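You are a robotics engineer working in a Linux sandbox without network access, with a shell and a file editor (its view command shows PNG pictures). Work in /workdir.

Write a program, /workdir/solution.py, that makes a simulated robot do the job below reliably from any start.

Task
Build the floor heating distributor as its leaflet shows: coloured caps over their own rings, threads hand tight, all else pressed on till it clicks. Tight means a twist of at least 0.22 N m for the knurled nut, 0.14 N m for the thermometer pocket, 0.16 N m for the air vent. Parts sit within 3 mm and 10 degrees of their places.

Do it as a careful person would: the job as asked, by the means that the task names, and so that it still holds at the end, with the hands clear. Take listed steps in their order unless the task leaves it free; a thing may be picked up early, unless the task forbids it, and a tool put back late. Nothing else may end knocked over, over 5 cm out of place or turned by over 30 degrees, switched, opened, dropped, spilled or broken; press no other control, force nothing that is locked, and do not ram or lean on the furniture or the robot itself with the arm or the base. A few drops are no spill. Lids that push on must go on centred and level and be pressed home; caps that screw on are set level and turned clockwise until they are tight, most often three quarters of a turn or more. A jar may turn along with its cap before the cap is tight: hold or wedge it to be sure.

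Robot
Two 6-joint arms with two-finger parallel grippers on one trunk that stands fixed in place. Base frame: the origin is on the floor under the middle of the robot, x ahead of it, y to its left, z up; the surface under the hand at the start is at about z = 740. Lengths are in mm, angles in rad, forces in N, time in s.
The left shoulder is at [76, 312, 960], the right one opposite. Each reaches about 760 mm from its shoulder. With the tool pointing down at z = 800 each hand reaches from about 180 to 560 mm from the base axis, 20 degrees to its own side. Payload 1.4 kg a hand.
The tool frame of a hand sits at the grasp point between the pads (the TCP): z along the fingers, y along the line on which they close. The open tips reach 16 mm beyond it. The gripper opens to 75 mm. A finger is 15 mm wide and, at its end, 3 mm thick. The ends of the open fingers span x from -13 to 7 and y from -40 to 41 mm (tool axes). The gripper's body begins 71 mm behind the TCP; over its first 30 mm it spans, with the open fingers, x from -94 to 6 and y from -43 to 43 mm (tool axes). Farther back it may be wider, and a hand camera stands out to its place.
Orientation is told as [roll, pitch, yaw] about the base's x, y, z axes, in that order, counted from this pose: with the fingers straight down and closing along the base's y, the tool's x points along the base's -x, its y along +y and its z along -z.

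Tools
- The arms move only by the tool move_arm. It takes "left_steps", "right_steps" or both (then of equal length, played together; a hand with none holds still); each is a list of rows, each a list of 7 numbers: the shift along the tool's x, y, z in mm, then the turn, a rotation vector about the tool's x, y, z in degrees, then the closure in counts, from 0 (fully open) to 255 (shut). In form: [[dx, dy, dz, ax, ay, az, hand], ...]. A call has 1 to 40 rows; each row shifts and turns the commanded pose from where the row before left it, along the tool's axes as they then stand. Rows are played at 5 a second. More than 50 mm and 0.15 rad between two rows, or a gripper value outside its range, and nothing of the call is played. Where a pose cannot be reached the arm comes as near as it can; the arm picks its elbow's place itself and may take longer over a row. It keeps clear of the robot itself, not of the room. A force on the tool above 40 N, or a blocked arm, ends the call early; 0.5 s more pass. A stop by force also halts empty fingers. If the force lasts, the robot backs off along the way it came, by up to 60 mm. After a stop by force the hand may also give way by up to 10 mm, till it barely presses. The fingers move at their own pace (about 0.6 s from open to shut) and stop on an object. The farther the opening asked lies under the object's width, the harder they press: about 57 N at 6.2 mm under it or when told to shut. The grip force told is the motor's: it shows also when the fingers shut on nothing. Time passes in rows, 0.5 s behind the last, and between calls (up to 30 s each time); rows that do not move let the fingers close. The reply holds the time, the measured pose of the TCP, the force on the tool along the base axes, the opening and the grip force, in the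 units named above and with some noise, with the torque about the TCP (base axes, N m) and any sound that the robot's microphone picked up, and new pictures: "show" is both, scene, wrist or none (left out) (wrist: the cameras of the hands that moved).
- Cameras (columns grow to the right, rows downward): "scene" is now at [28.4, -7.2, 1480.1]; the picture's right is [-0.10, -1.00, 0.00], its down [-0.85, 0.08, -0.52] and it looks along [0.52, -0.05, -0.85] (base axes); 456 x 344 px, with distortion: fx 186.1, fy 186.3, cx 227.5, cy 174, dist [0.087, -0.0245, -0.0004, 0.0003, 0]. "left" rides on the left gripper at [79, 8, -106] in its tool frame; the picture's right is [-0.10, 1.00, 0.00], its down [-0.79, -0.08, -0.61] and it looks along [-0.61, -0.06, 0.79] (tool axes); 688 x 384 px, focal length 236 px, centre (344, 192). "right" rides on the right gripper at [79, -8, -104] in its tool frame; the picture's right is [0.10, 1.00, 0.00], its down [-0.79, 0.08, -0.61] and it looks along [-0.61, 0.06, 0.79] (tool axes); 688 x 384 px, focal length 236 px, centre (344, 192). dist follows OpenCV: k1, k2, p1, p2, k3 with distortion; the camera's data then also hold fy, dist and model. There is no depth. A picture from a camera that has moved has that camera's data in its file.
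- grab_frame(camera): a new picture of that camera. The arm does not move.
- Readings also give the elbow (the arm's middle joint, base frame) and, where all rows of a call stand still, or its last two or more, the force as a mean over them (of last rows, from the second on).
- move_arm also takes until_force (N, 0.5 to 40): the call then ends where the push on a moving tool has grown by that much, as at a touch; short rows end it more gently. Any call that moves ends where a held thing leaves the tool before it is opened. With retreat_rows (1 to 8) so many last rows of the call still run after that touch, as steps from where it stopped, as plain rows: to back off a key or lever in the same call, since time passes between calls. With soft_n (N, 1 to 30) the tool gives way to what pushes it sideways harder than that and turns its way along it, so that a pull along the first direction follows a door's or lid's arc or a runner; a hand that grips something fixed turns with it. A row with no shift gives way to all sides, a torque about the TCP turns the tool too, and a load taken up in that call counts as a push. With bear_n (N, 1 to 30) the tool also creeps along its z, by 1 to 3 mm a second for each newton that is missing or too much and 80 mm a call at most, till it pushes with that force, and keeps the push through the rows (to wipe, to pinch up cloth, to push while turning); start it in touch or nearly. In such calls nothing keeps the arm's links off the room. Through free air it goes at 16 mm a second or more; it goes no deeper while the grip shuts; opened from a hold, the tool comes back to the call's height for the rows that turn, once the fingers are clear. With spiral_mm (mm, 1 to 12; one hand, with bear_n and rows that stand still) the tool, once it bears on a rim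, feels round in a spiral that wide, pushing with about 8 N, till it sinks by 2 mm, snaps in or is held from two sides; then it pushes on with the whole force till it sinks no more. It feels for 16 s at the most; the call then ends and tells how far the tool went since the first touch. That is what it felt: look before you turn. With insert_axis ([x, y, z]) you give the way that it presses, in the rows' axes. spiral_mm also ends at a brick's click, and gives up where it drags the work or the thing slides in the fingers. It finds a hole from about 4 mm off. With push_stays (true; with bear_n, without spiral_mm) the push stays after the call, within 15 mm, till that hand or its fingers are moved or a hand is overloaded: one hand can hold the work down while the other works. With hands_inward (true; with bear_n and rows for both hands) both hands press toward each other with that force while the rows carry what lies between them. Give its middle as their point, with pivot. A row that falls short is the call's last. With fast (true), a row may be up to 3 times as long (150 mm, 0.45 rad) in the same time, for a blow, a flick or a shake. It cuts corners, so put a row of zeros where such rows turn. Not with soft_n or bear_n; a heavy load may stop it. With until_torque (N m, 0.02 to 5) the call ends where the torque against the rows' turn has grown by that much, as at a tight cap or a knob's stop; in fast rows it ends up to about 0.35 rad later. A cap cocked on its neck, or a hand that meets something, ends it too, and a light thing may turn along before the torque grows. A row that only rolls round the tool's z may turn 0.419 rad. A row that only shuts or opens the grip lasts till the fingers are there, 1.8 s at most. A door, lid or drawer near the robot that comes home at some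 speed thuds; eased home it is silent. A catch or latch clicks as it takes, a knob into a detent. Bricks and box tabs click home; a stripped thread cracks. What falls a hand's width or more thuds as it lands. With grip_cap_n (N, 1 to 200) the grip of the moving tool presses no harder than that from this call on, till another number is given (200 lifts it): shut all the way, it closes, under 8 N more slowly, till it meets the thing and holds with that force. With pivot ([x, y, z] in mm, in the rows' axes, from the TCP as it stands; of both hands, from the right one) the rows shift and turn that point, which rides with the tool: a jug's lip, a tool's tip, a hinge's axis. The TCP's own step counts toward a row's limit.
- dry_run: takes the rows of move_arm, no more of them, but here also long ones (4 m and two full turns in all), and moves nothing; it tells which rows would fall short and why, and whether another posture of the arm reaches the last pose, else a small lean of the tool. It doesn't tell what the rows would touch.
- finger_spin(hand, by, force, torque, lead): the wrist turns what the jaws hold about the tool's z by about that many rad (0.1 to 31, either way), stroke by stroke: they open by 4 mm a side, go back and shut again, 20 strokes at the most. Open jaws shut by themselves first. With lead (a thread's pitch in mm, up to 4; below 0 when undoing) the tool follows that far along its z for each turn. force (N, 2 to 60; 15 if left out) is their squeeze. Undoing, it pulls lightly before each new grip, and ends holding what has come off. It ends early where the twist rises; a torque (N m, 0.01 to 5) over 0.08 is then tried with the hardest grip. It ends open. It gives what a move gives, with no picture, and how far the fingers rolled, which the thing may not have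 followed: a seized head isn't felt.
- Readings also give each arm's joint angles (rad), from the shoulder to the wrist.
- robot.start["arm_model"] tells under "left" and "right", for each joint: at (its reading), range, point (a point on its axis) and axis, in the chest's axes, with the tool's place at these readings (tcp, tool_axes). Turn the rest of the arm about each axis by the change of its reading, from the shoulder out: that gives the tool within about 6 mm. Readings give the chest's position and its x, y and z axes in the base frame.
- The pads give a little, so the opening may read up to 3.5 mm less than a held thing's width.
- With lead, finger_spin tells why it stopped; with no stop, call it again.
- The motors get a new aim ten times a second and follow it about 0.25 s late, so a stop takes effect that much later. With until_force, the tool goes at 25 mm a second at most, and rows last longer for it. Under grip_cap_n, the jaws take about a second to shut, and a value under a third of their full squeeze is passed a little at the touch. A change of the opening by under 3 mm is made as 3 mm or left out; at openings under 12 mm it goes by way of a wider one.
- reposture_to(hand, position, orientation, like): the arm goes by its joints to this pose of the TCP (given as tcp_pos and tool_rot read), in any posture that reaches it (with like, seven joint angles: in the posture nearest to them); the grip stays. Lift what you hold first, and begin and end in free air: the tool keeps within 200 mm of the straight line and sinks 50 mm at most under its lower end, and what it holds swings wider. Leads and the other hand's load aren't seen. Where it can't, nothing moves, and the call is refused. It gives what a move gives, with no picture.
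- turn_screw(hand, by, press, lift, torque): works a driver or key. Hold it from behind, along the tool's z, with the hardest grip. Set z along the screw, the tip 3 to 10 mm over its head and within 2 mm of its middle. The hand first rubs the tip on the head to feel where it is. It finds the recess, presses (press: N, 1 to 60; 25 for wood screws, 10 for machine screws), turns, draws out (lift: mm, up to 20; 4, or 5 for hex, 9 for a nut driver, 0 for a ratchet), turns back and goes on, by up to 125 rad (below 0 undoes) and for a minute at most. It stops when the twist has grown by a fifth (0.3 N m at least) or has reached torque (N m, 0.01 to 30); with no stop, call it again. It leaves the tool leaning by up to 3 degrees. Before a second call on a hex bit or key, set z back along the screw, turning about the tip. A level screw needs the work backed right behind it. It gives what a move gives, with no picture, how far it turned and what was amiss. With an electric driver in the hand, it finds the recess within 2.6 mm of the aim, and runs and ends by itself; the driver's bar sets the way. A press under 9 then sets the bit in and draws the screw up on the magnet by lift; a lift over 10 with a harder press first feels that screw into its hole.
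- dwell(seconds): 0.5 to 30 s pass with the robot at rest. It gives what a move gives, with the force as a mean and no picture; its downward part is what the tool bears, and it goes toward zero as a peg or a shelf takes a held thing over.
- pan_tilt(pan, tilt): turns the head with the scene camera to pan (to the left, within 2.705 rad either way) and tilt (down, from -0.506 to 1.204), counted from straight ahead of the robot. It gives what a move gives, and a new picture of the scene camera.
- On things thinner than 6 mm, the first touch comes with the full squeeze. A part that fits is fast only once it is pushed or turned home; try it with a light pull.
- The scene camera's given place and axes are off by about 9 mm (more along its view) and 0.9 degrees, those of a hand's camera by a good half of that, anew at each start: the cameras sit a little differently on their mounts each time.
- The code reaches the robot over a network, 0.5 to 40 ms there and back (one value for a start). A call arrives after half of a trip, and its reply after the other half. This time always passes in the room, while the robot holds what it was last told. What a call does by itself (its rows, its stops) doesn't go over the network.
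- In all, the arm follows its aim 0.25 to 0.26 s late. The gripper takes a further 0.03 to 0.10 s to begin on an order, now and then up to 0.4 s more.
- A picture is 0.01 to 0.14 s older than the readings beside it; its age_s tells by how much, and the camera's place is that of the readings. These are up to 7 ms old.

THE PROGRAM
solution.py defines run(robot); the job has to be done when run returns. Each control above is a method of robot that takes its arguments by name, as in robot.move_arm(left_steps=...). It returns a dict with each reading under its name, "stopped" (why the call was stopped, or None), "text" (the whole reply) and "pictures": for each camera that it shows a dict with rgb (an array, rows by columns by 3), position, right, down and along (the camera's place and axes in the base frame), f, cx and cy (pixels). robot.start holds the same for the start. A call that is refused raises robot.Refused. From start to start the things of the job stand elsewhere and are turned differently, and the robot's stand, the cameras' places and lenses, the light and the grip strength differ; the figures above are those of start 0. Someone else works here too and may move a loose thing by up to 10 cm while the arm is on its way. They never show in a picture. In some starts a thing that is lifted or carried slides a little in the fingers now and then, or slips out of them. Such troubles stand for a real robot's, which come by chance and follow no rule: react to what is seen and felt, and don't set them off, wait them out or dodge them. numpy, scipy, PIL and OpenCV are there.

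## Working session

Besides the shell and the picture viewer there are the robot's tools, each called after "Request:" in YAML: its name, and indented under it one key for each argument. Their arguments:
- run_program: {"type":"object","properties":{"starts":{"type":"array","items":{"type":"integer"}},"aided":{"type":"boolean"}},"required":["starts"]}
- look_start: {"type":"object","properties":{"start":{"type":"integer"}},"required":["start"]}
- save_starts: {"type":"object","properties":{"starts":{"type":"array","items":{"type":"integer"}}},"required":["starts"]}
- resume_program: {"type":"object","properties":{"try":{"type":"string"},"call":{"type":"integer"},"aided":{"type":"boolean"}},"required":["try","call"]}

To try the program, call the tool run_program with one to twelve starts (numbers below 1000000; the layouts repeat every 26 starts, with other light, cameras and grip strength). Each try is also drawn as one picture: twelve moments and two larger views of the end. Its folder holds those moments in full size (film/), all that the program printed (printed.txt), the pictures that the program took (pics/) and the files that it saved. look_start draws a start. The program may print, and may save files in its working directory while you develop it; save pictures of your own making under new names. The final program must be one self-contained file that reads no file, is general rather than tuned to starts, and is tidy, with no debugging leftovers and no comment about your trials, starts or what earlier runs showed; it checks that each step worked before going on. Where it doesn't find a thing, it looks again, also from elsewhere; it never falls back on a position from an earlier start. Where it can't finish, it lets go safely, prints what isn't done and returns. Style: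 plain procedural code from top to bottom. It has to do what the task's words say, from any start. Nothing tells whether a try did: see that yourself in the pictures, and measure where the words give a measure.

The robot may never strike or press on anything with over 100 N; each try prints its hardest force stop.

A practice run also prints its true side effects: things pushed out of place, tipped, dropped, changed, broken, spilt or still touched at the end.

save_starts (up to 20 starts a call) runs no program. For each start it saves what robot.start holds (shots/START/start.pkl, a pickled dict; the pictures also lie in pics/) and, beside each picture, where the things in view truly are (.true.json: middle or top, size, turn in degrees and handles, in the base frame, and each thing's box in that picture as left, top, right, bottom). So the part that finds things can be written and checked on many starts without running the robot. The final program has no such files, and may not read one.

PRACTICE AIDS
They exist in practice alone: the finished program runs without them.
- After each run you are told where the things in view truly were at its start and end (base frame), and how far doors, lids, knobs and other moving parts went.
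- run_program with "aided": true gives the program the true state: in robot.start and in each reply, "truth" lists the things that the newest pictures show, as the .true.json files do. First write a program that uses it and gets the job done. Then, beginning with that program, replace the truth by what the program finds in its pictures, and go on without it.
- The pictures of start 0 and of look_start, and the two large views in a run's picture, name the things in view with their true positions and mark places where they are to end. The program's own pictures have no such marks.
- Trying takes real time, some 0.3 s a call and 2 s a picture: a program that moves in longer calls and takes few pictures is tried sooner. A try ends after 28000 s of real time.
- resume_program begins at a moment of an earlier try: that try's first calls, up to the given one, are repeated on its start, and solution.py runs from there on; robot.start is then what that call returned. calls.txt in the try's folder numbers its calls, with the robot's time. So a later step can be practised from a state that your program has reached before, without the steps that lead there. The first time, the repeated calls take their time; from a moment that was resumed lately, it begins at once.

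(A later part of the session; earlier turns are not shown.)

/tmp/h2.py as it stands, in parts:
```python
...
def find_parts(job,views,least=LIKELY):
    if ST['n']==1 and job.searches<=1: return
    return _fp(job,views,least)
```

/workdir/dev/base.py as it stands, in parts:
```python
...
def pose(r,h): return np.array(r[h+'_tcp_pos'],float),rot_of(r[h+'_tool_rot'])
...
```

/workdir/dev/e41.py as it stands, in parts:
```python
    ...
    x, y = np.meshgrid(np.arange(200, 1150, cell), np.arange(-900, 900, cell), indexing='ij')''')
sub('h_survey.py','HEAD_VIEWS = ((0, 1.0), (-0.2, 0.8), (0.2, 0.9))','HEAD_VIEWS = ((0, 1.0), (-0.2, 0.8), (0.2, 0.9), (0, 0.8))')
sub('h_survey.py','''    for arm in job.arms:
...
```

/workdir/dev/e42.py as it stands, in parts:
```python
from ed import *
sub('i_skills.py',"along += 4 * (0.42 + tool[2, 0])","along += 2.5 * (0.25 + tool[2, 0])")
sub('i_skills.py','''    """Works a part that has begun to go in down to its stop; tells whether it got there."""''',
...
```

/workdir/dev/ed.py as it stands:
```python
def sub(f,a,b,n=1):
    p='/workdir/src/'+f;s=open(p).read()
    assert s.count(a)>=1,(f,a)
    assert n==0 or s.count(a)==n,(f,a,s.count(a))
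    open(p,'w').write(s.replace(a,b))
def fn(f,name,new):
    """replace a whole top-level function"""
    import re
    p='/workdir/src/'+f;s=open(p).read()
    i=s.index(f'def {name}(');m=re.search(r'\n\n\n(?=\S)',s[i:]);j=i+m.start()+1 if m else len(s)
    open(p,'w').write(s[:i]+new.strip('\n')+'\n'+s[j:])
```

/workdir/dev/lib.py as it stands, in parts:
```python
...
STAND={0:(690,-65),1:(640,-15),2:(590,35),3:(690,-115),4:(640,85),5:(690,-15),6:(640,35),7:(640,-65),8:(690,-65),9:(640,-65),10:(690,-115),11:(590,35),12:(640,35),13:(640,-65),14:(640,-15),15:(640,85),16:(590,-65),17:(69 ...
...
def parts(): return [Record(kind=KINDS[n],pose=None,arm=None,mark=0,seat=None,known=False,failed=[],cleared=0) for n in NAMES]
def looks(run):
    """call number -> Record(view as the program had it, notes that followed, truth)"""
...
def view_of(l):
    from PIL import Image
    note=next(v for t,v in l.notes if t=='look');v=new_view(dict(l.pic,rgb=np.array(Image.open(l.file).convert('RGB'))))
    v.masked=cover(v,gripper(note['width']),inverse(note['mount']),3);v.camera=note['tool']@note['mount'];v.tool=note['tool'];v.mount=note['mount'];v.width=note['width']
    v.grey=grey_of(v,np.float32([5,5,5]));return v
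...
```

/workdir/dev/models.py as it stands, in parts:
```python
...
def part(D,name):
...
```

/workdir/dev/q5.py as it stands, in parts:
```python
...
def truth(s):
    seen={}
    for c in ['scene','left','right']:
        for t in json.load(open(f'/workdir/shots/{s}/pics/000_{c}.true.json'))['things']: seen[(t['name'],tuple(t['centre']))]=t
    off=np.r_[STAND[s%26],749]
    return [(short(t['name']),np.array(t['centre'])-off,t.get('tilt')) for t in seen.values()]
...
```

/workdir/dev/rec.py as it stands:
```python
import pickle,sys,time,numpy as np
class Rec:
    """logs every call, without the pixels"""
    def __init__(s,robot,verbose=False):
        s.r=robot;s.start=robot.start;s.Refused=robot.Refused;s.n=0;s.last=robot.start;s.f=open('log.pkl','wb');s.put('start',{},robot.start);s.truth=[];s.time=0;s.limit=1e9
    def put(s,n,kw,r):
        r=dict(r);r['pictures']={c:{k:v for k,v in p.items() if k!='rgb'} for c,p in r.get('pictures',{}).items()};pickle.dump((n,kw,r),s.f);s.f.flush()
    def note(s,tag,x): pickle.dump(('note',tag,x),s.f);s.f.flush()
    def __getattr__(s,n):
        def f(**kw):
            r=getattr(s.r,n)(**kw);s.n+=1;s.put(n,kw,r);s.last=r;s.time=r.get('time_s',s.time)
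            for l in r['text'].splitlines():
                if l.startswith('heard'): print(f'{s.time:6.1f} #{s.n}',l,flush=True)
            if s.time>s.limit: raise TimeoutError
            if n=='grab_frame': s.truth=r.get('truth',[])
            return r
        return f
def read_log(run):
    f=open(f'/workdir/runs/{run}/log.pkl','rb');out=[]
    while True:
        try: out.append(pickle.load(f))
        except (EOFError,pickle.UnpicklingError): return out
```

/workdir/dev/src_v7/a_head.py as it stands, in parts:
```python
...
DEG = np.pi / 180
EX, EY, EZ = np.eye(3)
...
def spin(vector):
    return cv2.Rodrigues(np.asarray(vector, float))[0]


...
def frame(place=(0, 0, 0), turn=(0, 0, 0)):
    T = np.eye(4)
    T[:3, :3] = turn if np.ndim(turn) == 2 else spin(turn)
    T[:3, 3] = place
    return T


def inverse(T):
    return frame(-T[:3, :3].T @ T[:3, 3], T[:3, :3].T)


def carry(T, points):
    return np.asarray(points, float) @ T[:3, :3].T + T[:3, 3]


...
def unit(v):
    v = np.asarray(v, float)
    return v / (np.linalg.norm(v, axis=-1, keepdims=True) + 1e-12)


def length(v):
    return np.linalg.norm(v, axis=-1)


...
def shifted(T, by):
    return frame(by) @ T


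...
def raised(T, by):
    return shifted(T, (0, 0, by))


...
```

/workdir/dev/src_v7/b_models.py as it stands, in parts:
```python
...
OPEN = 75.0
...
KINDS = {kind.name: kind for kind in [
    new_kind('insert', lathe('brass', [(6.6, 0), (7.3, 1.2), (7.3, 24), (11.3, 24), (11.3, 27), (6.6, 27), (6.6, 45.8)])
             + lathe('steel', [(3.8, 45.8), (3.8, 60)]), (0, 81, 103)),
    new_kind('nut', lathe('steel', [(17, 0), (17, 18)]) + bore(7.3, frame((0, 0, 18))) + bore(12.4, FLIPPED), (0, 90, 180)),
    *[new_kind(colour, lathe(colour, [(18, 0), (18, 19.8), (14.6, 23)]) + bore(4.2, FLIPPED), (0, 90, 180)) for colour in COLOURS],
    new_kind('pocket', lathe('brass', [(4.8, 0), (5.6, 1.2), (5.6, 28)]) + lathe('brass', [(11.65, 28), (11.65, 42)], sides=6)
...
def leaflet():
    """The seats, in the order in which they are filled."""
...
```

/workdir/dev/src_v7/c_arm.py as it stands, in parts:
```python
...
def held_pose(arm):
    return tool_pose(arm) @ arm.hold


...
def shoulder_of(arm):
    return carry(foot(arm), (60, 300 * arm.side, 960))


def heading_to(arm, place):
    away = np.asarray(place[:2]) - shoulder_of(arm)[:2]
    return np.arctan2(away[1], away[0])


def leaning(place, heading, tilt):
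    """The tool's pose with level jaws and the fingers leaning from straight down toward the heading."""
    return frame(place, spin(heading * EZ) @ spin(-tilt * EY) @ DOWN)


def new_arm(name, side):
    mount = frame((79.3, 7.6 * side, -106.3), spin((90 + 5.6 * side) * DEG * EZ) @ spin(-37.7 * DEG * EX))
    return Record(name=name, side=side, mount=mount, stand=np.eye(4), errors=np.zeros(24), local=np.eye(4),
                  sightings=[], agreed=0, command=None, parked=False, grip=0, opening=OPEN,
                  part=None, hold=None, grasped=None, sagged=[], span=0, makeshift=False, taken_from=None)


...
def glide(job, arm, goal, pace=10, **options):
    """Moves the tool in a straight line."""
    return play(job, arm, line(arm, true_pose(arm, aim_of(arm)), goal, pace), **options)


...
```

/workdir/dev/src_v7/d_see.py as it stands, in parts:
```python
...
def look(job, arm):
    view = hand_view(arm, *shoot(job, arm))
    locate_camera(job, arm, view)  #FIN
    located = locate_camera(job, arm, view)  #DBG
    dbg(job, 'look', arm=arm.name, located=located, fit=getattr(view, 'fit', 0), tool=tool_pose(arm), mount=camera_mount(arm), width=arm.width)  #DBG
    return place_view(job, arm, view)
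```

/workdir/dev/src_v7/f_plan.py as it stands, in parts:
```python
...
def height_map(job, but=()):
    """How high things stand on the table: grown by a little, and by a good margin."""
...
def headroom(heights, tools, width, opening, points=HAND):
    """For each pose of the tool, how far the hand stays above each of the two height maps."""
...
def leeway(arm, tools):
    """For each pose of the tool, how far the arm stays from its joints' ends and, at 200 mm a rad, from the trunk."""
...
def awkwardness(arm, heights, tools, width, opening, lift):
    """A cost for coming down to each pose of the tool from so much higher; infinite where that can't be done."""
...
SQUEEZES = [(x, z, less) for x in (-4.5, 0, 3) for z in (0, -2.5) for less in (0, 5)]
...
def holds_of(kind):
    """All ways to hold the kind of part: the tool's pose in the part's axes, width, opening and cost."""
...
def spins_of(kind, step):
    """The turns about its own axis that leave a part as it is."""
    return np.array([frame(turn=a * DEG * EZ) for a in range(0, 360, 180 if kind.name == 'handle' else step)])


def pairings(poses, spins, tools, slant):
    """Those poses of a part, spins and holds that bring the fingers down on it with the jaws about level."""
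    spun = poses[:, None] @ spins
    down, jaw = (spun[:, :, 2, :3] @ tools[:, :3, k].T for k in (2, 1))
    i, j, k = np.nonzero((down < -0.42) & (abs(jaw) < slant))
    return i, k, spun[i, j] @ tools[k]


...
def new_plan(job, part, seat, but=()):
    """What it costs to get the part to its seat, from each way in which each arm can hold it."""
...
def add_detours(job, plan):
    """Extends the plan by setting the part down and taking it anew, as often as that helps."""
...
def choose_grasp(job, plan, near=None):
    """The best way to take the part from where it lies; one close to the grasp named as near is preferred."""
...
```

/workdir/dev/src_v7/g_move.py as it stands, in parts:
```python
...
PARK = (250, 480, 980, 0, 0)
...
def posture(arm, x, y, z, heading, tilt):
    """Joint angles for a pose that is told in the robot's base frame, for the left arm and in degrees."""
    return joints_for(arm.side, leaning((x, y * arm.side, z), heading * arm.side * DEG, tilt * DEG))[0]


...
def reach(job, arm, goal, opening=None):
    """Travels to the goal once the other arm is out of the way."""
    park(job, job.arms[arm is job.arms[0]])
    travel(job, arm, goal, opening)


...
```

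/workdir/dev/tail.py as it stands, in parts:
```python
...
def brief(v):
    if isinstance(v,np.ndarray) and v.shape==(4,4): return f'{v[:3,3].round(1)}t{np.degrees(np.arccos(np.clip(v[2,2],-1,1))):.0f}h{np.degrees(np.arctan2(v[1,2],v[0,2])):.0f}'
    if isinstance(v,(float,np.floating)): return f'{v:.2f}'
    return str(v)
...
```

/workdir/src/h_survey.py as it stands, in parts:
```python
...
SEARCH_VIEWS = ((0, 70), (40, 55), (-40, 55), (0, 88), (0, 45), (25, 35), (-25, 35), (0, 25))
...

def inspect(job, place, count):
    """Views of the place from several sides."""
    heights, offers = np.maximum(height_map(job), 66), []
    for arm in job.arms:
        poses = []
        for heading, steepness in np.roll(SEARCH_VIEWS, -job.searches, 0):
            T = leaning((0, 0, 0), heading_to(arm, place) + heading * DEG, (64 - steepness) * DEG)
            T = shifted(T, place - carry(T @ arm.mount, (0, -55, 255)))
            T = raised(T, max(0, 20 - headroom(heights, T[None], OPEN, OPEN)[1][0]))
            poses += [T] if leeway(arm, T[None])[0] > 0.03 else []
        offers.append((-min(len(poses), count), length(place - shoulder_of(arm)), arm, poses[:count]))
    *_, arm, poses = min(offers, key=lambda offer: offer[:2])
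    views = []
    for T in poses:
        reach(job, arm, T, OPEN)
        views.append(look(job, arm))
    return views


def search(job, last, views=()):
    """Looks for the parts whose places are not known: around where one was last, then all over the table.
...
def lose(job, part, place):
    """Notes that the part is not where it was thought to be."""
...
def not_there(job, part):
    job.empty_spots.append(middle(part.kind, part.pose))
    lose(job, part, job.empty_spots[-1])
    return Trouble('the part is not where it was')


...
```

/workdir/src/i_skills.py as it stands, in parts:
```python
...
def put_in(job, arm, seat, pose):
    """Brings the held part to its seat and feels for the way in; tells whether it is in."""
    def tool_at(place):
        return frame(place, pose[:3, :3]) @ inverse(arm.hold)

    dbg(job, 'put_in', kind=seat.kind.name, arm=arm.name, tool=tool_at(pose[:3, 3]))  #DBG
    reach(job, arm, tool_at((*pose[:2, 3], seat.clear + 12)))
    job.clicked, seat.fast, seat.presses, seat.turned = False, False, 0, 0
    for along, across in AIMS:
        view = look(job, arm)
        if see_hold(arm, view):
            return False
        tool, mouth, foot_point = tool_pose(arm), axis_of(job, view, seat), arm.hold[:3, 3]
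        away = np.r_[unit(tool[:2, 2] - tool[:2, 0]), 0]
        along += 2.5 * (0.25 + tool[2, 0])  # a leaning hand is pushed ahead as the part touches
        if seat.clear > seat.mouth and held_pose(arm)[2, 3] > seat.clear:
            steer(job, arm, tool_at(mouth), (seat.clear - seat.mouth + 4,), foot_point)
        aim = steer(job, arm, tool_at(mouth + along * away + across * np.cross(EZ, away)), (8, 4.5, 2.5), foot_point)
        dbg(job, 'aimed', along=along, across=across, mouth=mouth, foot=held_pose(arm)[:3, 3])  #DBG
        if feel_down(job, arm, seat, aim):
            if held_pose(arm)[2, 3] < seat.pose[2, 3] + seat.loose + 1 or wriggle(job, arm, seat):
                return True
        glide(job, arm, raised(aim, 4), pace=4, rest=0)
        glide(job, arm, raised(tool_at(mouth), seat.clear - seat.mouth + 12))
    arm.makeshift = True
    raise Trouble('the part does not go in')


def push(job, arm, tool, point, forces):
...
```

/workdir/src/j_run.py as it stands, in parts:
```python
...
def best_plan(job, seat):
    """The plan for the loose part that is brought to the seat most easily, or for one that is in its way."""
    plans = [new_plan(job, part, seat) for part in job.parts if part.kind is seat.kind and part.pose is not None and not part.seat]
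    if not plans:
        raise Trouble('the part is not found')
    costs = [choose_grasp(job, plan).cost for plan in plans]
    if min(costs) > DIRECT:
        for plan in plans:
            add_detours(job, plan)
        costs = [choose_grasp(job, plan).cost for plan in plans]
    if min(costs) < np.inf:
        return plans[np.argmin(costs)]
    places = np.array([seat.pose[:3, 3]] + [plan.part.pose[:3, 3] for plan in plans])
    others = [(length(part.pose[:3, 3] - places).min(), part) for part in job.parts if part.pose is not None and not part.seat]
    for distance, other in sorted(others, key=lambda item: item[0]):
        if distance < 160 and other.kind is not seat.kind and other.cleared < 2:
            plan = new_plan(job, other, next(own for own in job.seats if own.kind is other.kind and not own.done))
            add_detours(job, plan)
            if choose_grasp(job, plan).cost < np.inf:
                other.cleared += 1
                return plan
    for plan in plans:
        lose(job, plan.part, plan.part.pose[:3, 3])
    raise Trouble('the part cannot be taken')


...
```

View /workdir/v/a.png

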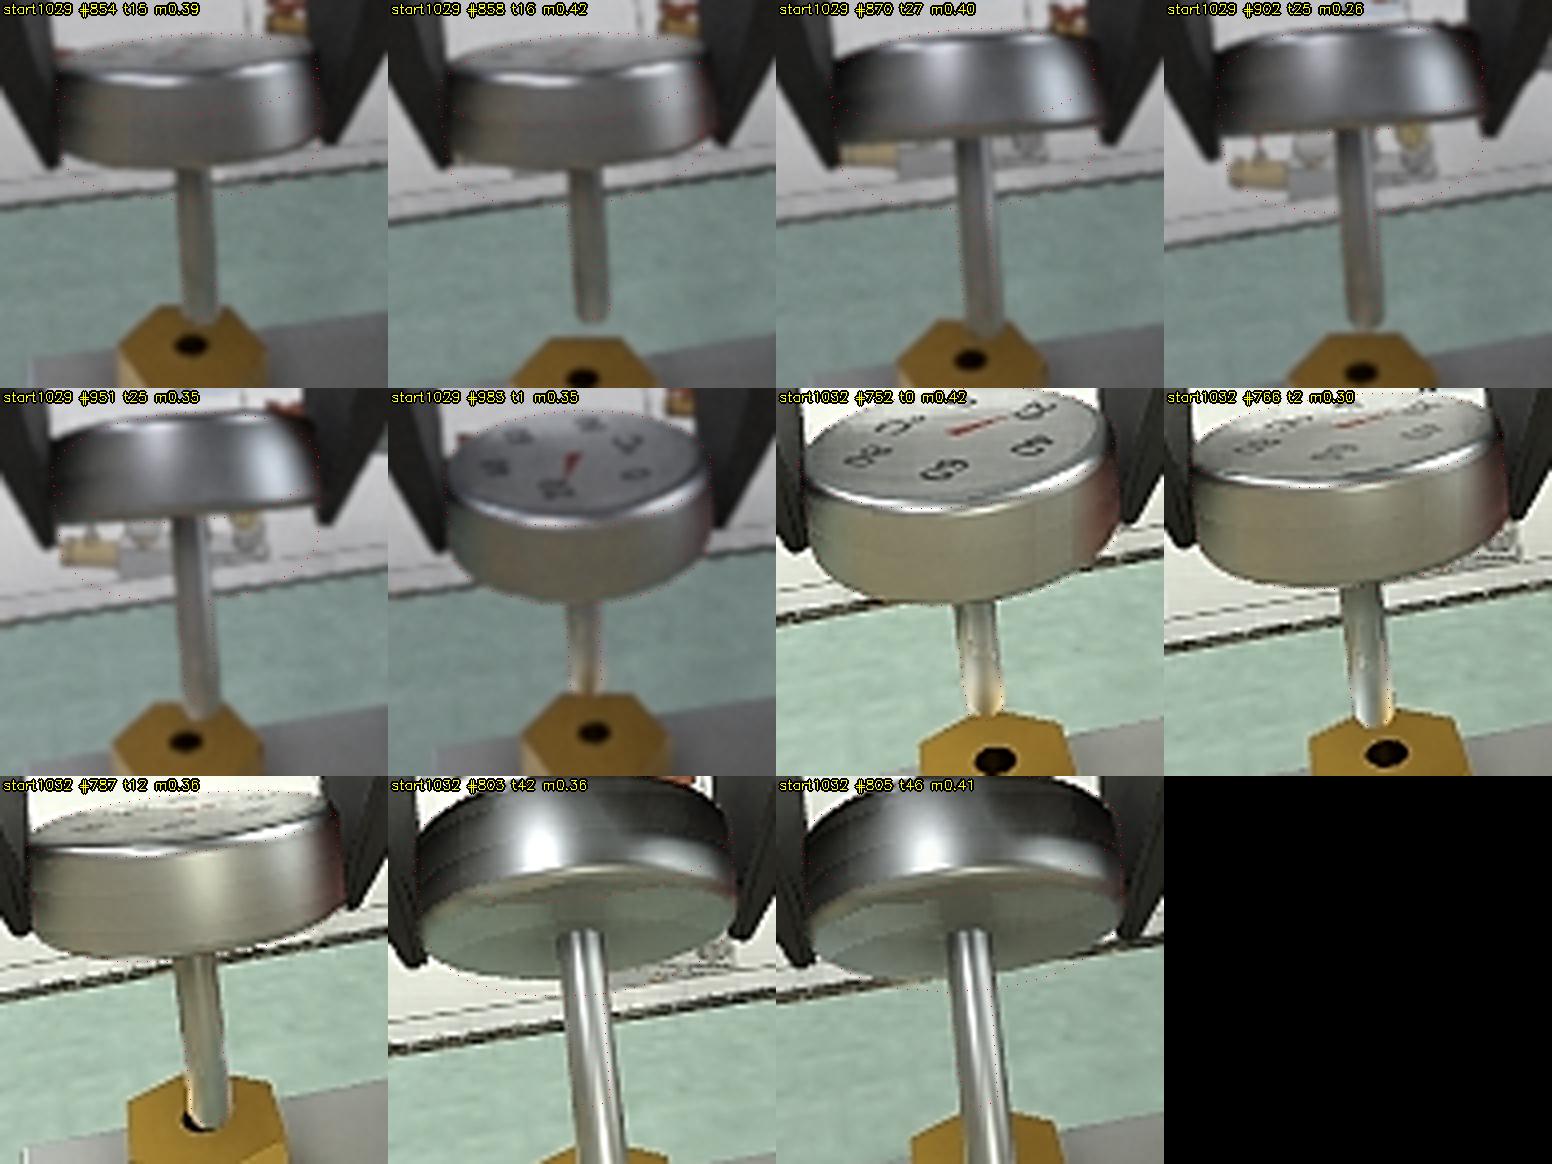

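```bash
cd /workdir/dev; cat > q7.py <<'E'
import glob,re,collections
rows=[]
for f in sorted(glob.glob('/workdir/runs/0[23]*/out.txt')):
    run=f.split('/')[-2]
    if int(run[:3])<21: continue
    L=open(f).read().splitlines();kind=None
    for i,l in enumerate(L):
        m=re.search(r'put_in kind=(\w+)',l)
        if m: kind=m[1]
        if ' wriggle ' in l and i+1<len(L) and ' see_hold ' in L[i+1]:
            t=re.search(r'TRUE-EST=\[(.*?)\] t(\d+)',L[i+1]);e=re.search(r'pose=\[.*?\]t(\d+)',L[i+1]);n=0;end='?'
            for x in L[i+2:]:
                if ' aimed ' in x: n+=1
                if ' done ' in x: end='done';break
                if ' trouble ' in x: end=x.split('text=')[1][:25];break
                if ' set_down ' in x: end='set_down';break
            rows.append((kind,run,L[i].split()[1],L[i].split('wriggle')[1][:70],'true t',t and t[2],'est',e[1],'more tries',n,end))
for r in sorted(rows): print(*r)
print(len(glob.glob('/workdir/runs/02[1-9]*/out.txt')+glob.glob('/workdir/runs/03*/out.txt')))
E
python3 q7.py | cut -c1-170
```

```text
dial 030_start1029 #851  was=[  1.13 154.17  65.13] foot=[ 10.07 153.15  55.79] true t 15 est 6 more tries 10 the part does not go in
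dial 030_start1029 #867  was=[ -0.21 155.08  62.48] foot=[  7.53 152.86  56.87] true t 27 est 2 more tries 9 the part does not go in
dial 030_start1029 #889  was=[ -3.2  156.11  49.31] foot=[ -6.75 154.84  42.37] true t 27 est 2 more tries 7 the part does not go in
dial 030_start1032 #800  was=[  2.55 154.83  64.33] foot=[ 18.61 152.55  55.45] true t 42 est 4 more tries 1 the part is not in its se
handle 030_start1025 #885  was=[ -1.02 217.91  65.47] foot=[ -0.86 217.71  65.67] true t None est 0 more tries 4 done
handle 030_start1032 #978  was=[ -0.36 216.48  65.48] foot=[ -0.35 217.97  65.8 ] true t 1 est 0 more tries 1 done
insert 025_start64 #141  was=[  3.75 -91.92  66.38] foot=[  0.41 -92.95  51.08] true t 4 est 0 more tries 2 done
insert 030_start1026 #188  was=[  0.09 -93.25  61.34] foot=[ -0.13 -93.38  48.21] true t 2 est 1 more tries 1 done
nut 021_start37 #242  was=[ 2.07 31.79 68.57] foot=[ 1.54 32.57 68.64] true t 1 est 1 more tries 1 done
nut 021_start37 #415  was=[  0.79 -92.54  68.24] foot=[  1.91 -92.74  67.99] true t 1 est 1 more tries 1 done
nut 021_start40 #191  was=[-0.71 93.29 67.9 ] foot=[ 0.22 91.98 67.39] true t 0 est 1 more tries 1 done
nut 021_start47 #266  was=[ 0.16 30.98 67.26] foot=[ 0.48 31.75 67.64] true t 1 est 0 more tries 1 done
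nut 025_start65 #181  was=[ 1.4  95.57 73.66] foot=[ 4.75 95.03 70.96] true t 7 est 1 more tries 3 done
nut 025_start65 #192  was=[ 2.55 94.6  73.91] foot=[ 2.96 95.61 67.77] true t 6 est 1 more tries 2 done
nut 025_start65 #203  was=[ 0.68 95.55 73.72] foot=[ 3.38 94.6  69.32] true t 7 est 0 more tries 1 done
nut 025_start65 #593  was=[  1.76 -94.64  74.83] foot=[  1.22 -92.35  73.22] true t 0 est 1 more tries 1 the part does not go in
nut 025_start68 #328  was=[  1.15 -30.85  68.34] foot=[  1.12 -30.67  67.84] true t 2 est 2 more tries 1 done
nut 030_start1016 #185  was=[-0.08 93.32 68.07] foot=[ 1.08 92.92 67.83] true t 2 est 1 more tries 1 done
nut 030_start1027 #187  was=[ 2.91 94.73 72.61] foot=[ 4.04 95.16 70.67] true t 7 est 0 more tries 4 done
nut 030_start1027 #198  was=[ 2.13 93.64 72.76] foot=[ 4.77 96.07 70.05] true t 6 est 1 more tries 3 done
nut 030_start1027 #209  was=[ 3.08 95.22 72.77] foot=[ 4.64 95.24 69.93] true t 6 est 1 more tries 2 done
nut 030_start1027 #220  was=[ 1.98 96.05 73.23] foot=[ 4.09 96.3  69.76] true t 5 est 0 more tries 1 done
36
```

```bash
cd /workdir/dev; cat t26.py | head -40; grep -h ' feel ' ../runs/02[1-9]*/out.txt ../runs/03*/out.txt | python3 -c "
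import sys,re,numpy as np
d=[np.hypot(*map(float,re.search(r'foot=\[(.*?)\]',l)[1].split()[:2])) for l in sys.stdin]
d=np.array(d);print(len(d),[(t,(d>t).sum()) for t in (3,4,5,6,7)])"; grep -c 'cannot be taken' ../runs/0[123]*/out.txt ../runs/02[67]*/printed.txt | grep -v ':0'
```

```text
from lib import *
def tiltof(T): return np.degrees(np.arccos(-T[2,2]))*(1 if T[2,0]<0 else -1)
def setup(s):
    V,close,truth,off,arms=pickle.load(open(f'/workdir/dev/sv/{s}.pkl','rb'));job=Record(arms=[Record(**a) for a in arms],parts=parts())
    for a in job.arms: a.local=np.eye(4);a.q=posture(a,*PARK)
    F=pickle.load(open(f'sv/found{s}.pkl','rb'))
    for p,(n,P) in zip(job.parts,F):
        if P is None:
            c=[t[1] for t in truth if t[0]==n and not any(Q is not None and length(middle(KINDS[m],Q)-t[1])<12 for m,Q in F)][0];P=resting(p.kind,c,0,0)
        if s==18 and n=='tip' or s==3 and n=='nut' and P[2,2]<.5: P=resting(p.kind,middle(p.kind,P),0,0)
        p.pose=P
    return job,off
if __name__=='__main__':
  for s in map(int,sys.argv[1:]):
    job,off=setup(s);line='';t0=time.process_time();picks=0
    for seat in leaflet():
        c=[]
        for p in job.parts:
            if p.kind is seat.kind and p.seat is None:
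                plan=new_plan(job,p,seat);c.append((choose_grasp(job,plan).cost,len(c),plan))
        if min(c)[0]>1.6:
            for _,_,plan in c: add_detours(job,plan)
            c=[(choose_grasp(job,plan).cost,k,plan) for _,k,plan in c]
        cost,_,plan=min(c);p=plan.part;line+=f' {p.kind.name[:2]}{cost:.1f}:'
        for k in range(8):
            g=choose_grasp(job,plan)
            if g.cost==np.inf: line+='NONE' +('seat' if plan.held.min()==np.inf else '');break
            a=g.arm;a.hold=inverse(g.tool)@p.pose;a.span,a.opening=g.width,g.opening;picks+=1
            c1,P=choose_seating(a,plan);c2,TT,Q=choose_place(a,plan) if plan.spots is not None else (np.inf,None,None)
            line+=f'{a.name[0].upper()}{tiltof(g.tool):.0f}'+('!' if g.makeshift else '')+(f'[{g.awkward:.1f}w{g.width:.0f}]' if g.awkward>.7 else '');c1=np.inf if g.makeshift else c1
            if c1<=c2: line+=f'>{tiltof(P@inverse(a.hold)):.0f}' if k or abs(p.pose[2,2]-1)>.02 else '';break
            p.pose=Q;line+=f"_{tiltof(TT):.0f}"+f'({np.degrees(np.arccos(np.clip(Q[2,2],-1,1))):.0f})'
        p.pose=seat.pose;p.seat=seat
    print(s,[int(x) for x in off],f'{time.process_time()-t0:.0f}s n{picks}',line,flush=True)
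2302 [(3, np.int64(63)), (4, np.int64(28)), (5, np.int64(11)), (6, np.int64(8)), (7, np.int64(8))]
../runs/025_start48/out.txt:2
../runs/025_start77/out.txt:2
../runs/030_start1031/out.txt:18
../runs/027_start1017/printed.txt:1
```

```bash
cd /workdir/dev; cat > q8.py <<'E'
from lib import *
from q5 import truth
import collections
def arms_at(s):
    A=[new_arm('left',1),new_arm('right',-1)]
    for a in A: a.stand=frame(-np.r_[STAND[s%26],749])
    return A
def count(arms,heights,kind,pose,squeezes=[(0,0,0)]):
    holds=holds_of(kind);_,k,tools=pairings(pose[None],spins_of(kind,5),holds.tool,.55);n=0
    for (x,z,less),arm in product(squeezes,arms):
        n+=(awkwardness(arm,heights,tools@frame((x,0,z)),holds.width[k],holds.opening[k]-less,40)<np.inf).sum()
    return n
def pose_of(n,c,t,yaw):
    k=KINDS[n];T=frame(c,spin(yaw*EZ)@spin((t or 0)*DEG*EY))@frame((0,0,-k.height/2));return T
if __name__=='__main__':
  S=[s for s in map(int,os.listdir('/workdir/shots'))];low=[];tot=collections.Counter()
  for s in sorted(S):
    T=[t for t in truth(s) if t[0] in KINDS];A=arms_at(s);job=Record(parts=[]);H=height_map(job)
    for n,c,t in T:
        if t is not None and 10<t<170: continue
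        tot[n]+=1;m=count(A,H,KINDS[n],pose_of(n,c,t,0))
        if m<25: low.append((m,n,s,c.round(),t,count(A,H,KINDS[n],pose_of(n,c,t,0),SQUEEZES)))
  print(len(S),tot)
  for x in sorted(low,key=lambda x:x[0]): print(*x)
E
time OMP_NUM_THREADS=1 python3 q8.py | head -70
```

```text
109 Counter({'insert': 402, 'nut': 381, 'tip': 109, 'red': 105, 'dial': 101, 'yellow': 100, 'green': 100, 'blue': 95, 'vent': 43})
real	0m35.638s
user	0m29.154s
sys	0m5.797s
```

```bash
cd /workdir/dev; cat > q9.py <<'E'
from q8 import *
A=arms_at(1031);job=Record(parts=[]);H=height_map(job);k=KINDS['insert']
for x in (10,20,28,31,34,37,45,55,65): print(x,count(A,H,k,frame((x,412.6,0))),count(A,H,k,frame((x,412.6,0)),SQUEEZES))
L=read_log('030_start1031')
f=next(x[2] for x in L if x[0]=='note' and x[1]=='found')
for n,P,m in f['parts']: print(n,brief(P))
print([(a['errors'][:6]/DEG).round(1) for a in f['arms']])
E
OMP_NUM_THREADS=1 python3 q9.py; grep -E 'set_down|done' ../runs/030_start1031/out.txt | head; grep -B6 -A3 'cannot be taken' ../runs/025_start48/out.txt ../runs/025_start77/out.txt | cut -c1-220
```

```text
10 126 1584
20 103 1326
28 72 984
31 64 890
34 58 804
37 53 748
45 39 570
55 15 296
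65 0 80
insert [ 32.9 352.8  -0.2]t0h39
insert [ 34.8 412.8  -0.1]t1h70
insert [-82.7 521.1  -8.2]t0h176
insert [-139.8  307.6    1. ]t0h107
nut [-227.8 -408.2   -8.9]t0h-166
nut [-132.9 -394.4    1. ]t0h-121
nut [-238.9 -319.8   -8.4]t0h148
nut [ -74.7 -414.7    0.5]t0h-163
red [-118.5   50.6   -0.1]t1h123
yellow [-218.8  175.6   -8. ]t0h-120
green [-260.4 -148.9   -8.8]t1h113
blue [-231.3    3.9   -8.4]t1h122
pocket [-171.6  534.8    5.4]t91h-113
vent [ -63.6 -246.9    2.1]t0h101
dial [-214.9  243.4   -9.7]t0h12
tip [-205.5 -139.7   -9.2]t0h36
handle [-201.6  -79.7   -0.1]t90h-91
[array([ 0.2,  0.4, -0.5, -3.3,  0.8,  0.6]), array([-0.1,  0.4,  0.2,  0.1, -0.3, -4.8])]
 132.8 #74 done kind=insert
 146.5 #83 set_down kind=insert tool=[-312.3  270.3   36.1]t161h5 pose=[-308.  270.   -9.]t0h-117
 199.8 #115 done kind=insert
 220.7 #125 set_down kind=insert tool=[-315.7  271.9   33.5]t128h-10 pose=[-308.  270.   -9.]t0h146
 273.8 #158 done kind=insert
 367.8 #218 set_down kind=insert tool=[-316.5  268.3   34.5]t129h14 pose=[-308.  270.   -9.]t0h-43
 421.6 #251 done kind=insert
 442.5 #260 set_down kind=nut tool=[-263.2 -522.6   12.2]t129h30 pose=[-246.2 -513.5    7.9]t90h-150
 711.6 #382 done kind=nut
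 934.9 #488 done kind=nut
../runs/025_start48/out.txt- 164.8 #99 see_again kind=insert own=0.80 mark=0.80 was=[-100.6  210.2   -0.7]t0h106 pose=[-100.9  209.8   -0.5]t0h150 sunk=0.23 TRUE-EST=[0.  0.2 0.5] t0 y136.0
../runs/025_start48/out.txt- 170.1 #104 close_on miss=[ 1.59  0.29  1.02  0.    0.   -0.  ] force=[ 1.1 -0.8  0.2]
../runs/025_start48/out.txt-insert: the jaws closed to 21 mm on a part of 13 mm.
../runs/025_start48/out.txt- 171.2 #105 trouble text=the jaws closed to 21 mm on a part of 13 mm
../runs/025_start48/out.txt- 173.9 #107 grasp kind=insert arm=right cost=1.40 awkward=1.00 makeshift=False tool=[-111.8  208.4   42.4]t120h7 width=13.20 pose=[-100.9  209.8   -0.7]t0h150
../runs/025_start48/out.txt- 187.5 #110 see_again kind=insert own=0.61 mark=0.61 was=[-100.9  209.8   -0.7]t0h150 pose=[-101.6  209.3    0.2]t0h58 sunk=0.98 TRUE-EST=[ 1.6  0.6 -0.2] t0 y130.0
../runs/025_start48/out.txt:insert: the part cannot be taken.
../runs/025_start48/out.txt: 187.5 #110 trouble text=the part cannot be taken
../runs/025_start48/out.txt- 190.6 #112 grasp kind=insert arm=left cost=1.33 awkward=0.04 makeshift=False tool=[-32.5 342.1  43.6]t138h-4 width=13.20 pose=[-26.  341.8  -0.5]t0h-46
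../runs/025_start48/out.txt- 204.7 #115 see_again kind=insert own=0.88 mark=0.88 was=[-26.  341.8  -0.5]t0h-46 pose=[-25.1 340.9  -0.7]t0h-31 sunk=-0.21 TRUE-EST=[-1.   0.1  0.7] t0 y172.0
../runs/025_start48/out.txt- 209.1 #119 close_on miss=[-0.08 -0.63 -0.48  0.01  0.    0.  ] force=[0.4 0.  0.9]
--
../runs/025_start77/out.txt-1738.2 #920 push force=23 read=[ 7.3 -2.4 22.4] moved=[ -8.47   0.84 -25.8 ] lag=[-0.08  1.79  2.   17.75  0.04 -0.23] off=[ 0.17  1.86  1.48 -0.84  0.11  0.21] stop=None clicked=True
../runs/025_start77/out.txt-1743.6 #924 check_seat kind=dial mark=0.54 off=[ 0.51  0.06  0.73  0.    0.   -0.01] TRUE-EST=[-2.  -1.   1.6] t0 y-89.0
../runs/025_start77/out.txt-1743.6 #924 done kind=dial
../runs/025_start77/out.txt-1743.6 #924 grasp kind=tip arm=right cost=1.21 awkward=0.47 makeshift=False tool=[-176.4 -165.5   10.7]t144h2 width=16.60 pose=[-168.5 -165.3   -8.9]t0h156
../runs/025_start77/out.txt-1755.2 #927 see_again kind=tip own=0.83 mark=0.83 was=[-168.5 -165.3   -8.9]t0h156 pose=[-167.8 -165.1   -8.3]t0h-163 sunk=0.61 TRUE-EST=[-1.1  0.1 -0.2] t0 y87.0
../runs/025_start77/out.txt-1765.3 #933 see_again kind=tip own=-1.00 mark=0.77 was=[-168.5 -165.3   -8.9]t0h156 pose=[-168.3 -164.9   -8.9]t0h151 sunk=0 TRUE-EST=[-0.7 -0.1  0.4] t0 y87.0
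../runs/025_start77/out.txt:tip: the part cannot be taken.
../runs/025_start77/out.txt:1765.3 #933 trouble text=the part cannot be taken
../runs/025_start77/out.txt-1768.6 #935 grasp kind=tip arm=right cost=2.53 awkward=0.59 makeshift=False tool=[-174.1 -165.1   12.2]t156h2 width=16.60 pose=[-168.3 -164.9   -8.9]t0h151
../runs/025_start77/out.txt-1772.9 #937 see_again kind=tip own=0.81 mark=0.81 was=[-168.3 -164.9   -8.9]t0h151 pose=[-167.9 -165.5   -8.6]t0h-136 sunk=0.29 TRUE-EST=[-1.1  0.5  0.1] t0 y87.0
../runs/025_start77/out.txt-1777.4 #941 close_on miss=[-0.2  -0.6   0.09  0.    0.   -0.  ] force=[0.1 1.5 1.1]
```

```bash
cd /workdir/dev; cat > q9.py <<'E'
from q8 import *
run='030_start1031';L=read_log(run);k=KINDS['insert']
f=next(x[2] for x in L if x[0]=='note' and x[1]=='found')
A=[Record(**a) for a in f['arms']]
job=Record(arms=A,parts=parts(),seats=leaflet(),empty_spots=[],searches=0)
for p,(n,P,m) in zip(job.parts,f['parts']): p.pose=P
for i,j in ((0,2),(2,0),(3,1)): job.parts[i].pose=job.seats[j].pose;job.parts[i].seat=job.seats[j];job.seats[j].done=True
for a in A: a.local=np.eye(4);a.q=posture(a,*PARK)
LK=looks(run);p=job.parts[1]
print([ (t,list(v)) for t,v in LK[172].notes] if 172 in LK else [n for n in LK if 165<n<212])
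for n in [n for n in LK if 168<n<212]:
    v=view_of(LK[n]);p.pose=None;find_parts(job,[v],.5)
    if p.pose is None: print(n,None);continue
    H=height_map(job,(p,));plan=new_plan(job,p,job.seats[3]);add_detours(job,plan);g=choose_grasp(job,plan)
    print(n,brief(p.pose),'%.2f'%p.mark,count(A,H,k,p.pose),count(A,H,k,p.pose,SQUEEZES),g.cost,(plan.held<np.inf).mean(1))
E
OMP_NUM_THREADS=1 python3 q9.py
```

```text
[('look', ['arm', 'located', 'fit', 'tool', 'mount', 'width', 'call', 't']), ('search', ['place', 'views', 'missing', 'call', 't']), ('trouble', ['text', 'call', 't'])]
172 [ 33.2 412.6   1.6]t59h2 0.69 0 0 inf [0.64 0.64]
176 [ 30.6 412.6   4. ]t65h1 0.64 0 0 inf [0.64 0.64]
181 [ 32.5 412.7   2.3]t60h2 0.67 0 0 inf [0.64 0.64]
185 [ 31.6 412.6   3.4]t63h2 0.66 0 0 inf [0.64 0.64]
189 [ 31.3 412.6   3.8]t63h2 0.66 0 0 inf [0.64 0.64]
193 [ 32.4 412.6   2.3]t61h2 0.65 0 0 inf [0.64 0.64]
197 [ 33.  412.6   1.9]t60h2 0.67 0 0 inf [0.64 0.64]
201 [ 33.6 412.6   1.6]t58h2 0.67 0 0 inf [0.64 0.64]
205 [ 31.1 412.6   3.9]t63h2 0.66 0 0 inf [0.64 0.64]
209 [ 33.4 412.7  -0. ]t0h-28 0.86 36 446 1.480344530965678 [0.64 0.64]
211 None
```

```bash
cd /workdir/dev; PYTHONPATH=. python3 - <<'E'
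from ed import *
fn('h_survey.py','inspect','''def inspect(job, place, count):
    """Views of the place from several sides, from farther back where the arm does not reach."""
    heights, offers = np.maximum(height_map(job), 66), []
    for arm in job.arms:
        poses, back = [], np.r_[unit((shoulder_of(arm) - place)[:2]), 0]
        for farther, (heading, steepness) in product((0, 50, 100), np.roll(SEARCH_VIEWS, -job.searches, 0)):
            T = leaning((0, 0, 0), heading_to(arm, place) + heading * DEG, (64 - steepness) * DEG)
            T = shifted(T, place + farther * back - carry(T @ arm.mount, (0, -55, 255)))
            T = raised(T, max(0, 20 - headroom(heights, T[None], OPEN, OPEN)[1][0]))
            poses += [T] if leeway(arm, T[None])[0] > 0.03 else []
        offers.append((-min(len(poses), count), length(place - shoulder_of(arm)), arm, poses[:count]))
    *_, arm, poses = min(offers, key=lambda offer: offer[:2])
    views = []
    for T in poses:
        reach(job, arm, T, OPEN)
        views.append(look(job, arm))
    return views
''')
sub('j_run.py','''    for plan in plans:
        lose(job, plan.part, plan.part.pose[:3, 3])
    raise''','''    for plan in plans:
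        not_there(job, plan.part)
    raise''')
sub('i_skills.py','''                return True
        glide(job, arm, raised(aim, 4), pace=4, rest=0)
        glide(job, arm, raised(tool_at(mouth), seat.clear - seat.mouth + 12))
''','''                return True
        pushed_aside = length((held_pose(arm) - seat.pose)[:2, 3]) > 6
        glide(job, arm, raised(aim, 4), pace=4, rest=0)
        glide(job, arm, raised(tool_at(mouth), seat.clear - seat.mouth + 12))
        if pushed_aside:  # and so turned in the fingers
            break
''')
E
cat > q10.py <<'E'
from q8 import *
import lib
job=Record(arms=arms_at(1031),parts=[],searches=0)
got=[]
lib.reach=lambda job,arm,T,o: got.append((arm,T));lib.look=lambda job,arm: None
for s in (1031,2):
  job.arms=arms_at(s)
  for place in [(33,412,10),(60,400,10),(40,-380,10),(-60,560,10),(0,218,70),(0,0,70),(0,-155,100),(-110,-95,10),(-110,475,10),(-300,-475,10),(-300,95,10),(-380,0,10)]:
    got.clear();place=np.array(place,float);lib.inspect(job,place,3);out=[]
    for arm,T in got:
        C=T@arm.mount;p=carry(inverse(C),place);d=C[:3,3]-place
        out.append(f'{arm.name[0]} el{np.degrees(np.arcsin(d[2]/length(d))):.0f} az{np.degrees(np.arctan2(-d[1],-d[0])):.0f} d{length(d):.0f} uv{(236*p[:2]/p[2]).round()}')
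    print(s,place,' | '.join(out))
E
python3 q10.py; grep -h -B3 ' feel ' ../runs/02[1-9]*/out.txt ../runs/03*/out.txt >/dev/null; python3 - <<'E'
import glob,re,numpy as np
for f in sorted(glob.glob('/workdir/runs/0[23]*/out.txt')):
    if int(f.split('/')[-2][:3])<21: continue
    L=open(f).read().splitlines()
    for i,l in enumerate(L):
        m=re.search(r'put_in kind=(\w+)',l)
        if m: kind=m[1]
        if ' feel ' in l and np.hypot(*map(float,re.search(r'foot=\[(.*?)\]',l)[1].split()[:2]))>6: print(f.split('/')[-2],kind,l[:90],'||',L[i+1][18:60],L[i+1][-40:])
E
```

```text
1031 [ 33. 412.  10.] l el28 az1 d266 uv[ -1. -60.] | l el30 az22 d300 uv[-14. -28.] | l el30 az-19 d299 uv[ 20. -31.]
1031 [ 60. 400.  10.] l el28 az0 d266 uv[ -1. -60.] | l el30 az21 d300 uv[-14. -28.] | l el30 az-20 d299 uv[ 20. -31.]
1031 [  40. -380.   10.] r el28 az-10 d266 uv[  1. -60.] | r el30 az11 d299 uv[-20. -31.] | r el30 az-30 d300 uv[ 14. -28.]
1031 [-60. 560.  10.] l el46 az15 d261 uv[  0. -51.] | l el36 az41 d261 uv[ -0. -51.] | l el37 az-9 d267 uv[ -0. -59.]
1031 [  0. 218.  70.] l el26 az-16 d261 uv[  0. -51.] | l el30 az5 d300 uv[-14. -28.] | l el30 az-36 d299 uv[ 20. -31.]
1031 [ 0.  0. 70.] r el26 az23 d261 uv[ -0. -51.] | r el30 az43 d299 uv[-20. -31.] | r el30 az3 d300 uv[ 14. -28.]
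1031 [   0. -155.  100.] r el26 az10 d261 uv[  0. -51.] | r el30 az30 d299 uv[-20. -31.] | r el30 az-11 d300 uv[ 14. -28.]
1031 [-110.  -95.   10.] r el46 az19 d261 uv[ -0. -51.] | r el36 az43 d261 uv[  0. -51.] | r el36 az-7 d261 uv[  0. -51.]
1031 [-110.  475.   10.] l el56 az48 d261 uv[  0. -51.] | l el46 az9 d261 uv[  0. -51.] | l el36 az34 d261 uv[ -0. -51.]
1031 [-300. -475.   10.] r el70 az-29 d261 uv[  0. -51.] | r el56 az8 d261 uv[  0. -51.] | r el56 az-72 d261 uv[ -0. -51.]
1031 [-300.   95.   10.] l el70 az-47 d261 uv[  0. -51.] | l el56 az-4 d261 uv[ -0. -51.] | l el56 az-84 d261 uv[  0. -51.]
1031 [-380.    0.   10.] r el70 az50 d261 uv[  0. -51.] | r el56 az87 d261 uv[  0. -51.] | r el56 az7 d261 uv[ -0. -51.]
2 [ 33. 412.  10.] l el46 az11 d261 uv[  0. -51.] | l el36 az37 d261 uv[  0. -51.] | l el36 az-13 d261 uv[  0. -51.]
2 [ 60. 400.  10.] l el46 az9 d261 uv[  0. -51.] | l el36 az35 d261 uv[  0. -51.] | l el36 az-15 d261 uv[ -0. -51.]
2 [  40. -380.   10.] r el46 az-1 d261 uv[  0. -51.] | r el36 az23 d261 uv[  0. -51.] | r el36 az-27 d261 uv[  0. -51.]
2 [-60. 560.  10.] l el46 az29 d261 uv[  0. -51.] | l el36 az54 d261 uv[  0. -51.] | l el36 az4 d261 uv[  0. -51.]
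2 [  0. 218.  70.] l el46 az-9 d261 uv[ -0. -51.] | l el36 az17 d261 uv[  0. -51.] | l el36 az-33 d261 uv[  0. -51.]
2 [ 0.  0. 70.] l el36 az-5 d261 uv[  0. -51.] | l el36 az-55 d261 uv[  0. -51.] | l el26 az-29 d261 uv[  0. -51.]
2 [   0. -155.  100.] r el46 az22 d261 uv[ -0. -51.] | r el36 az47 d261 uv[ -0. -51.] | r el36 az-3 d261 uv[  0. -51.]
2 [-110.  -95.   10.] r el56 az74 d261 uv[ -0. -51.] | r el56 az-6 d261 uv[  0. -51.] | r el46 az33 d261 uv[ -0. -51.]
2 [-110.  475.   10.] l el56 az62 d261 uv[  0. -51.] | l el56 az-18 d261 uv[  0. -51.] | l el46 az23 d261 uv[  0. -51.]
2 [-300. -475.   10.] r el70 az-24 d261 uv[  0. -51.] | r el56 az13 d261 uv[ -0. -51.] | r el56 az-67 d261 uv[  0. -51.]
2 [-300.   95.   10.] l el70 az-44 d261 uv[ -0. -51.] | l el56 az-1 d261 uv[  0. -51.] | l el56 az-81 d261 uv[  0. -51.]
2 [-380.    0.   10.] 
021_start42 insert  178.9 #113 feel height=63.70 foot=[ 15.12 -12.35  85.25] force=[-0.7 -1.1  9.6] || ld kind=insert mark=0.45 loose=0.34 slid=F  TRUE-EST=[ -5.1   5.5 -24.3] t14 y-74.0
021_start42 insert  185.5 #119 feel height=63.70 foot=[ 14.03 -12.35  86.34] force=[ 2.7 -2.2  9.2] || ld kind=insert mark=0.49 loose=0.40 slid=F  TRUE-EST=[ -5.7   5.4 -24.1] t16 y-74.0
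021_start42 insert  192.3 #125 feel height=63.70 foot=[ 14.97 -12.68  86.01] force=[ 1.2 -2.6  9.4] || ld kind=insert mark=0.50 loose=0.45 slid=F  TRUE-EST=[ -5.8   6.3 -24. ] t16 y-75.0
021_start42 insert  199.0 #131 feel height=63.70 foot=[ 14.28 -11.87  86.14] force=[ 1.9 -2.7  9.5] || ld kind=insert mark=0.51 loose=0.46 slid=F  TRUE-EST=[ -5.7   6.4 -23.7] t16 y-75.0
021_start42 insert  205.6 #137 feel height=63.70 foot=[ 13.61 -12.92  86.44] force=[-1.6  0.6  8.5] || ld kind=insert mark=0.48 loose=0.38 slid=F  TRUE-EST=[ -7.5   7.4 -23.2] t22 y-75.0
021_start42 insert  212.1 #143 feel height=63.70 foot=[ 17.49 -14.77  84.58] force=[ 1.3 -1.8  8.7] || ld kind=insert mark=0.41 loose=0.35 slid=F  TRUE-EST=[-12.8  11.8 -21.4] t36 y-79.0
025_start75 handle 1861.8 #989 feel height=63.20 foot=[ 7.27 -1.82 69.45] force=[0.1 0.  1.9] || oes not go in. handle: the part does not go in.
030_start1016 nut  577.4 #348 feel height=72.50 foot=[ 7.92  5.17 87.35] force=[-11.2  -7.   15.4] ||  not go in. nut: the part does not go in.
```

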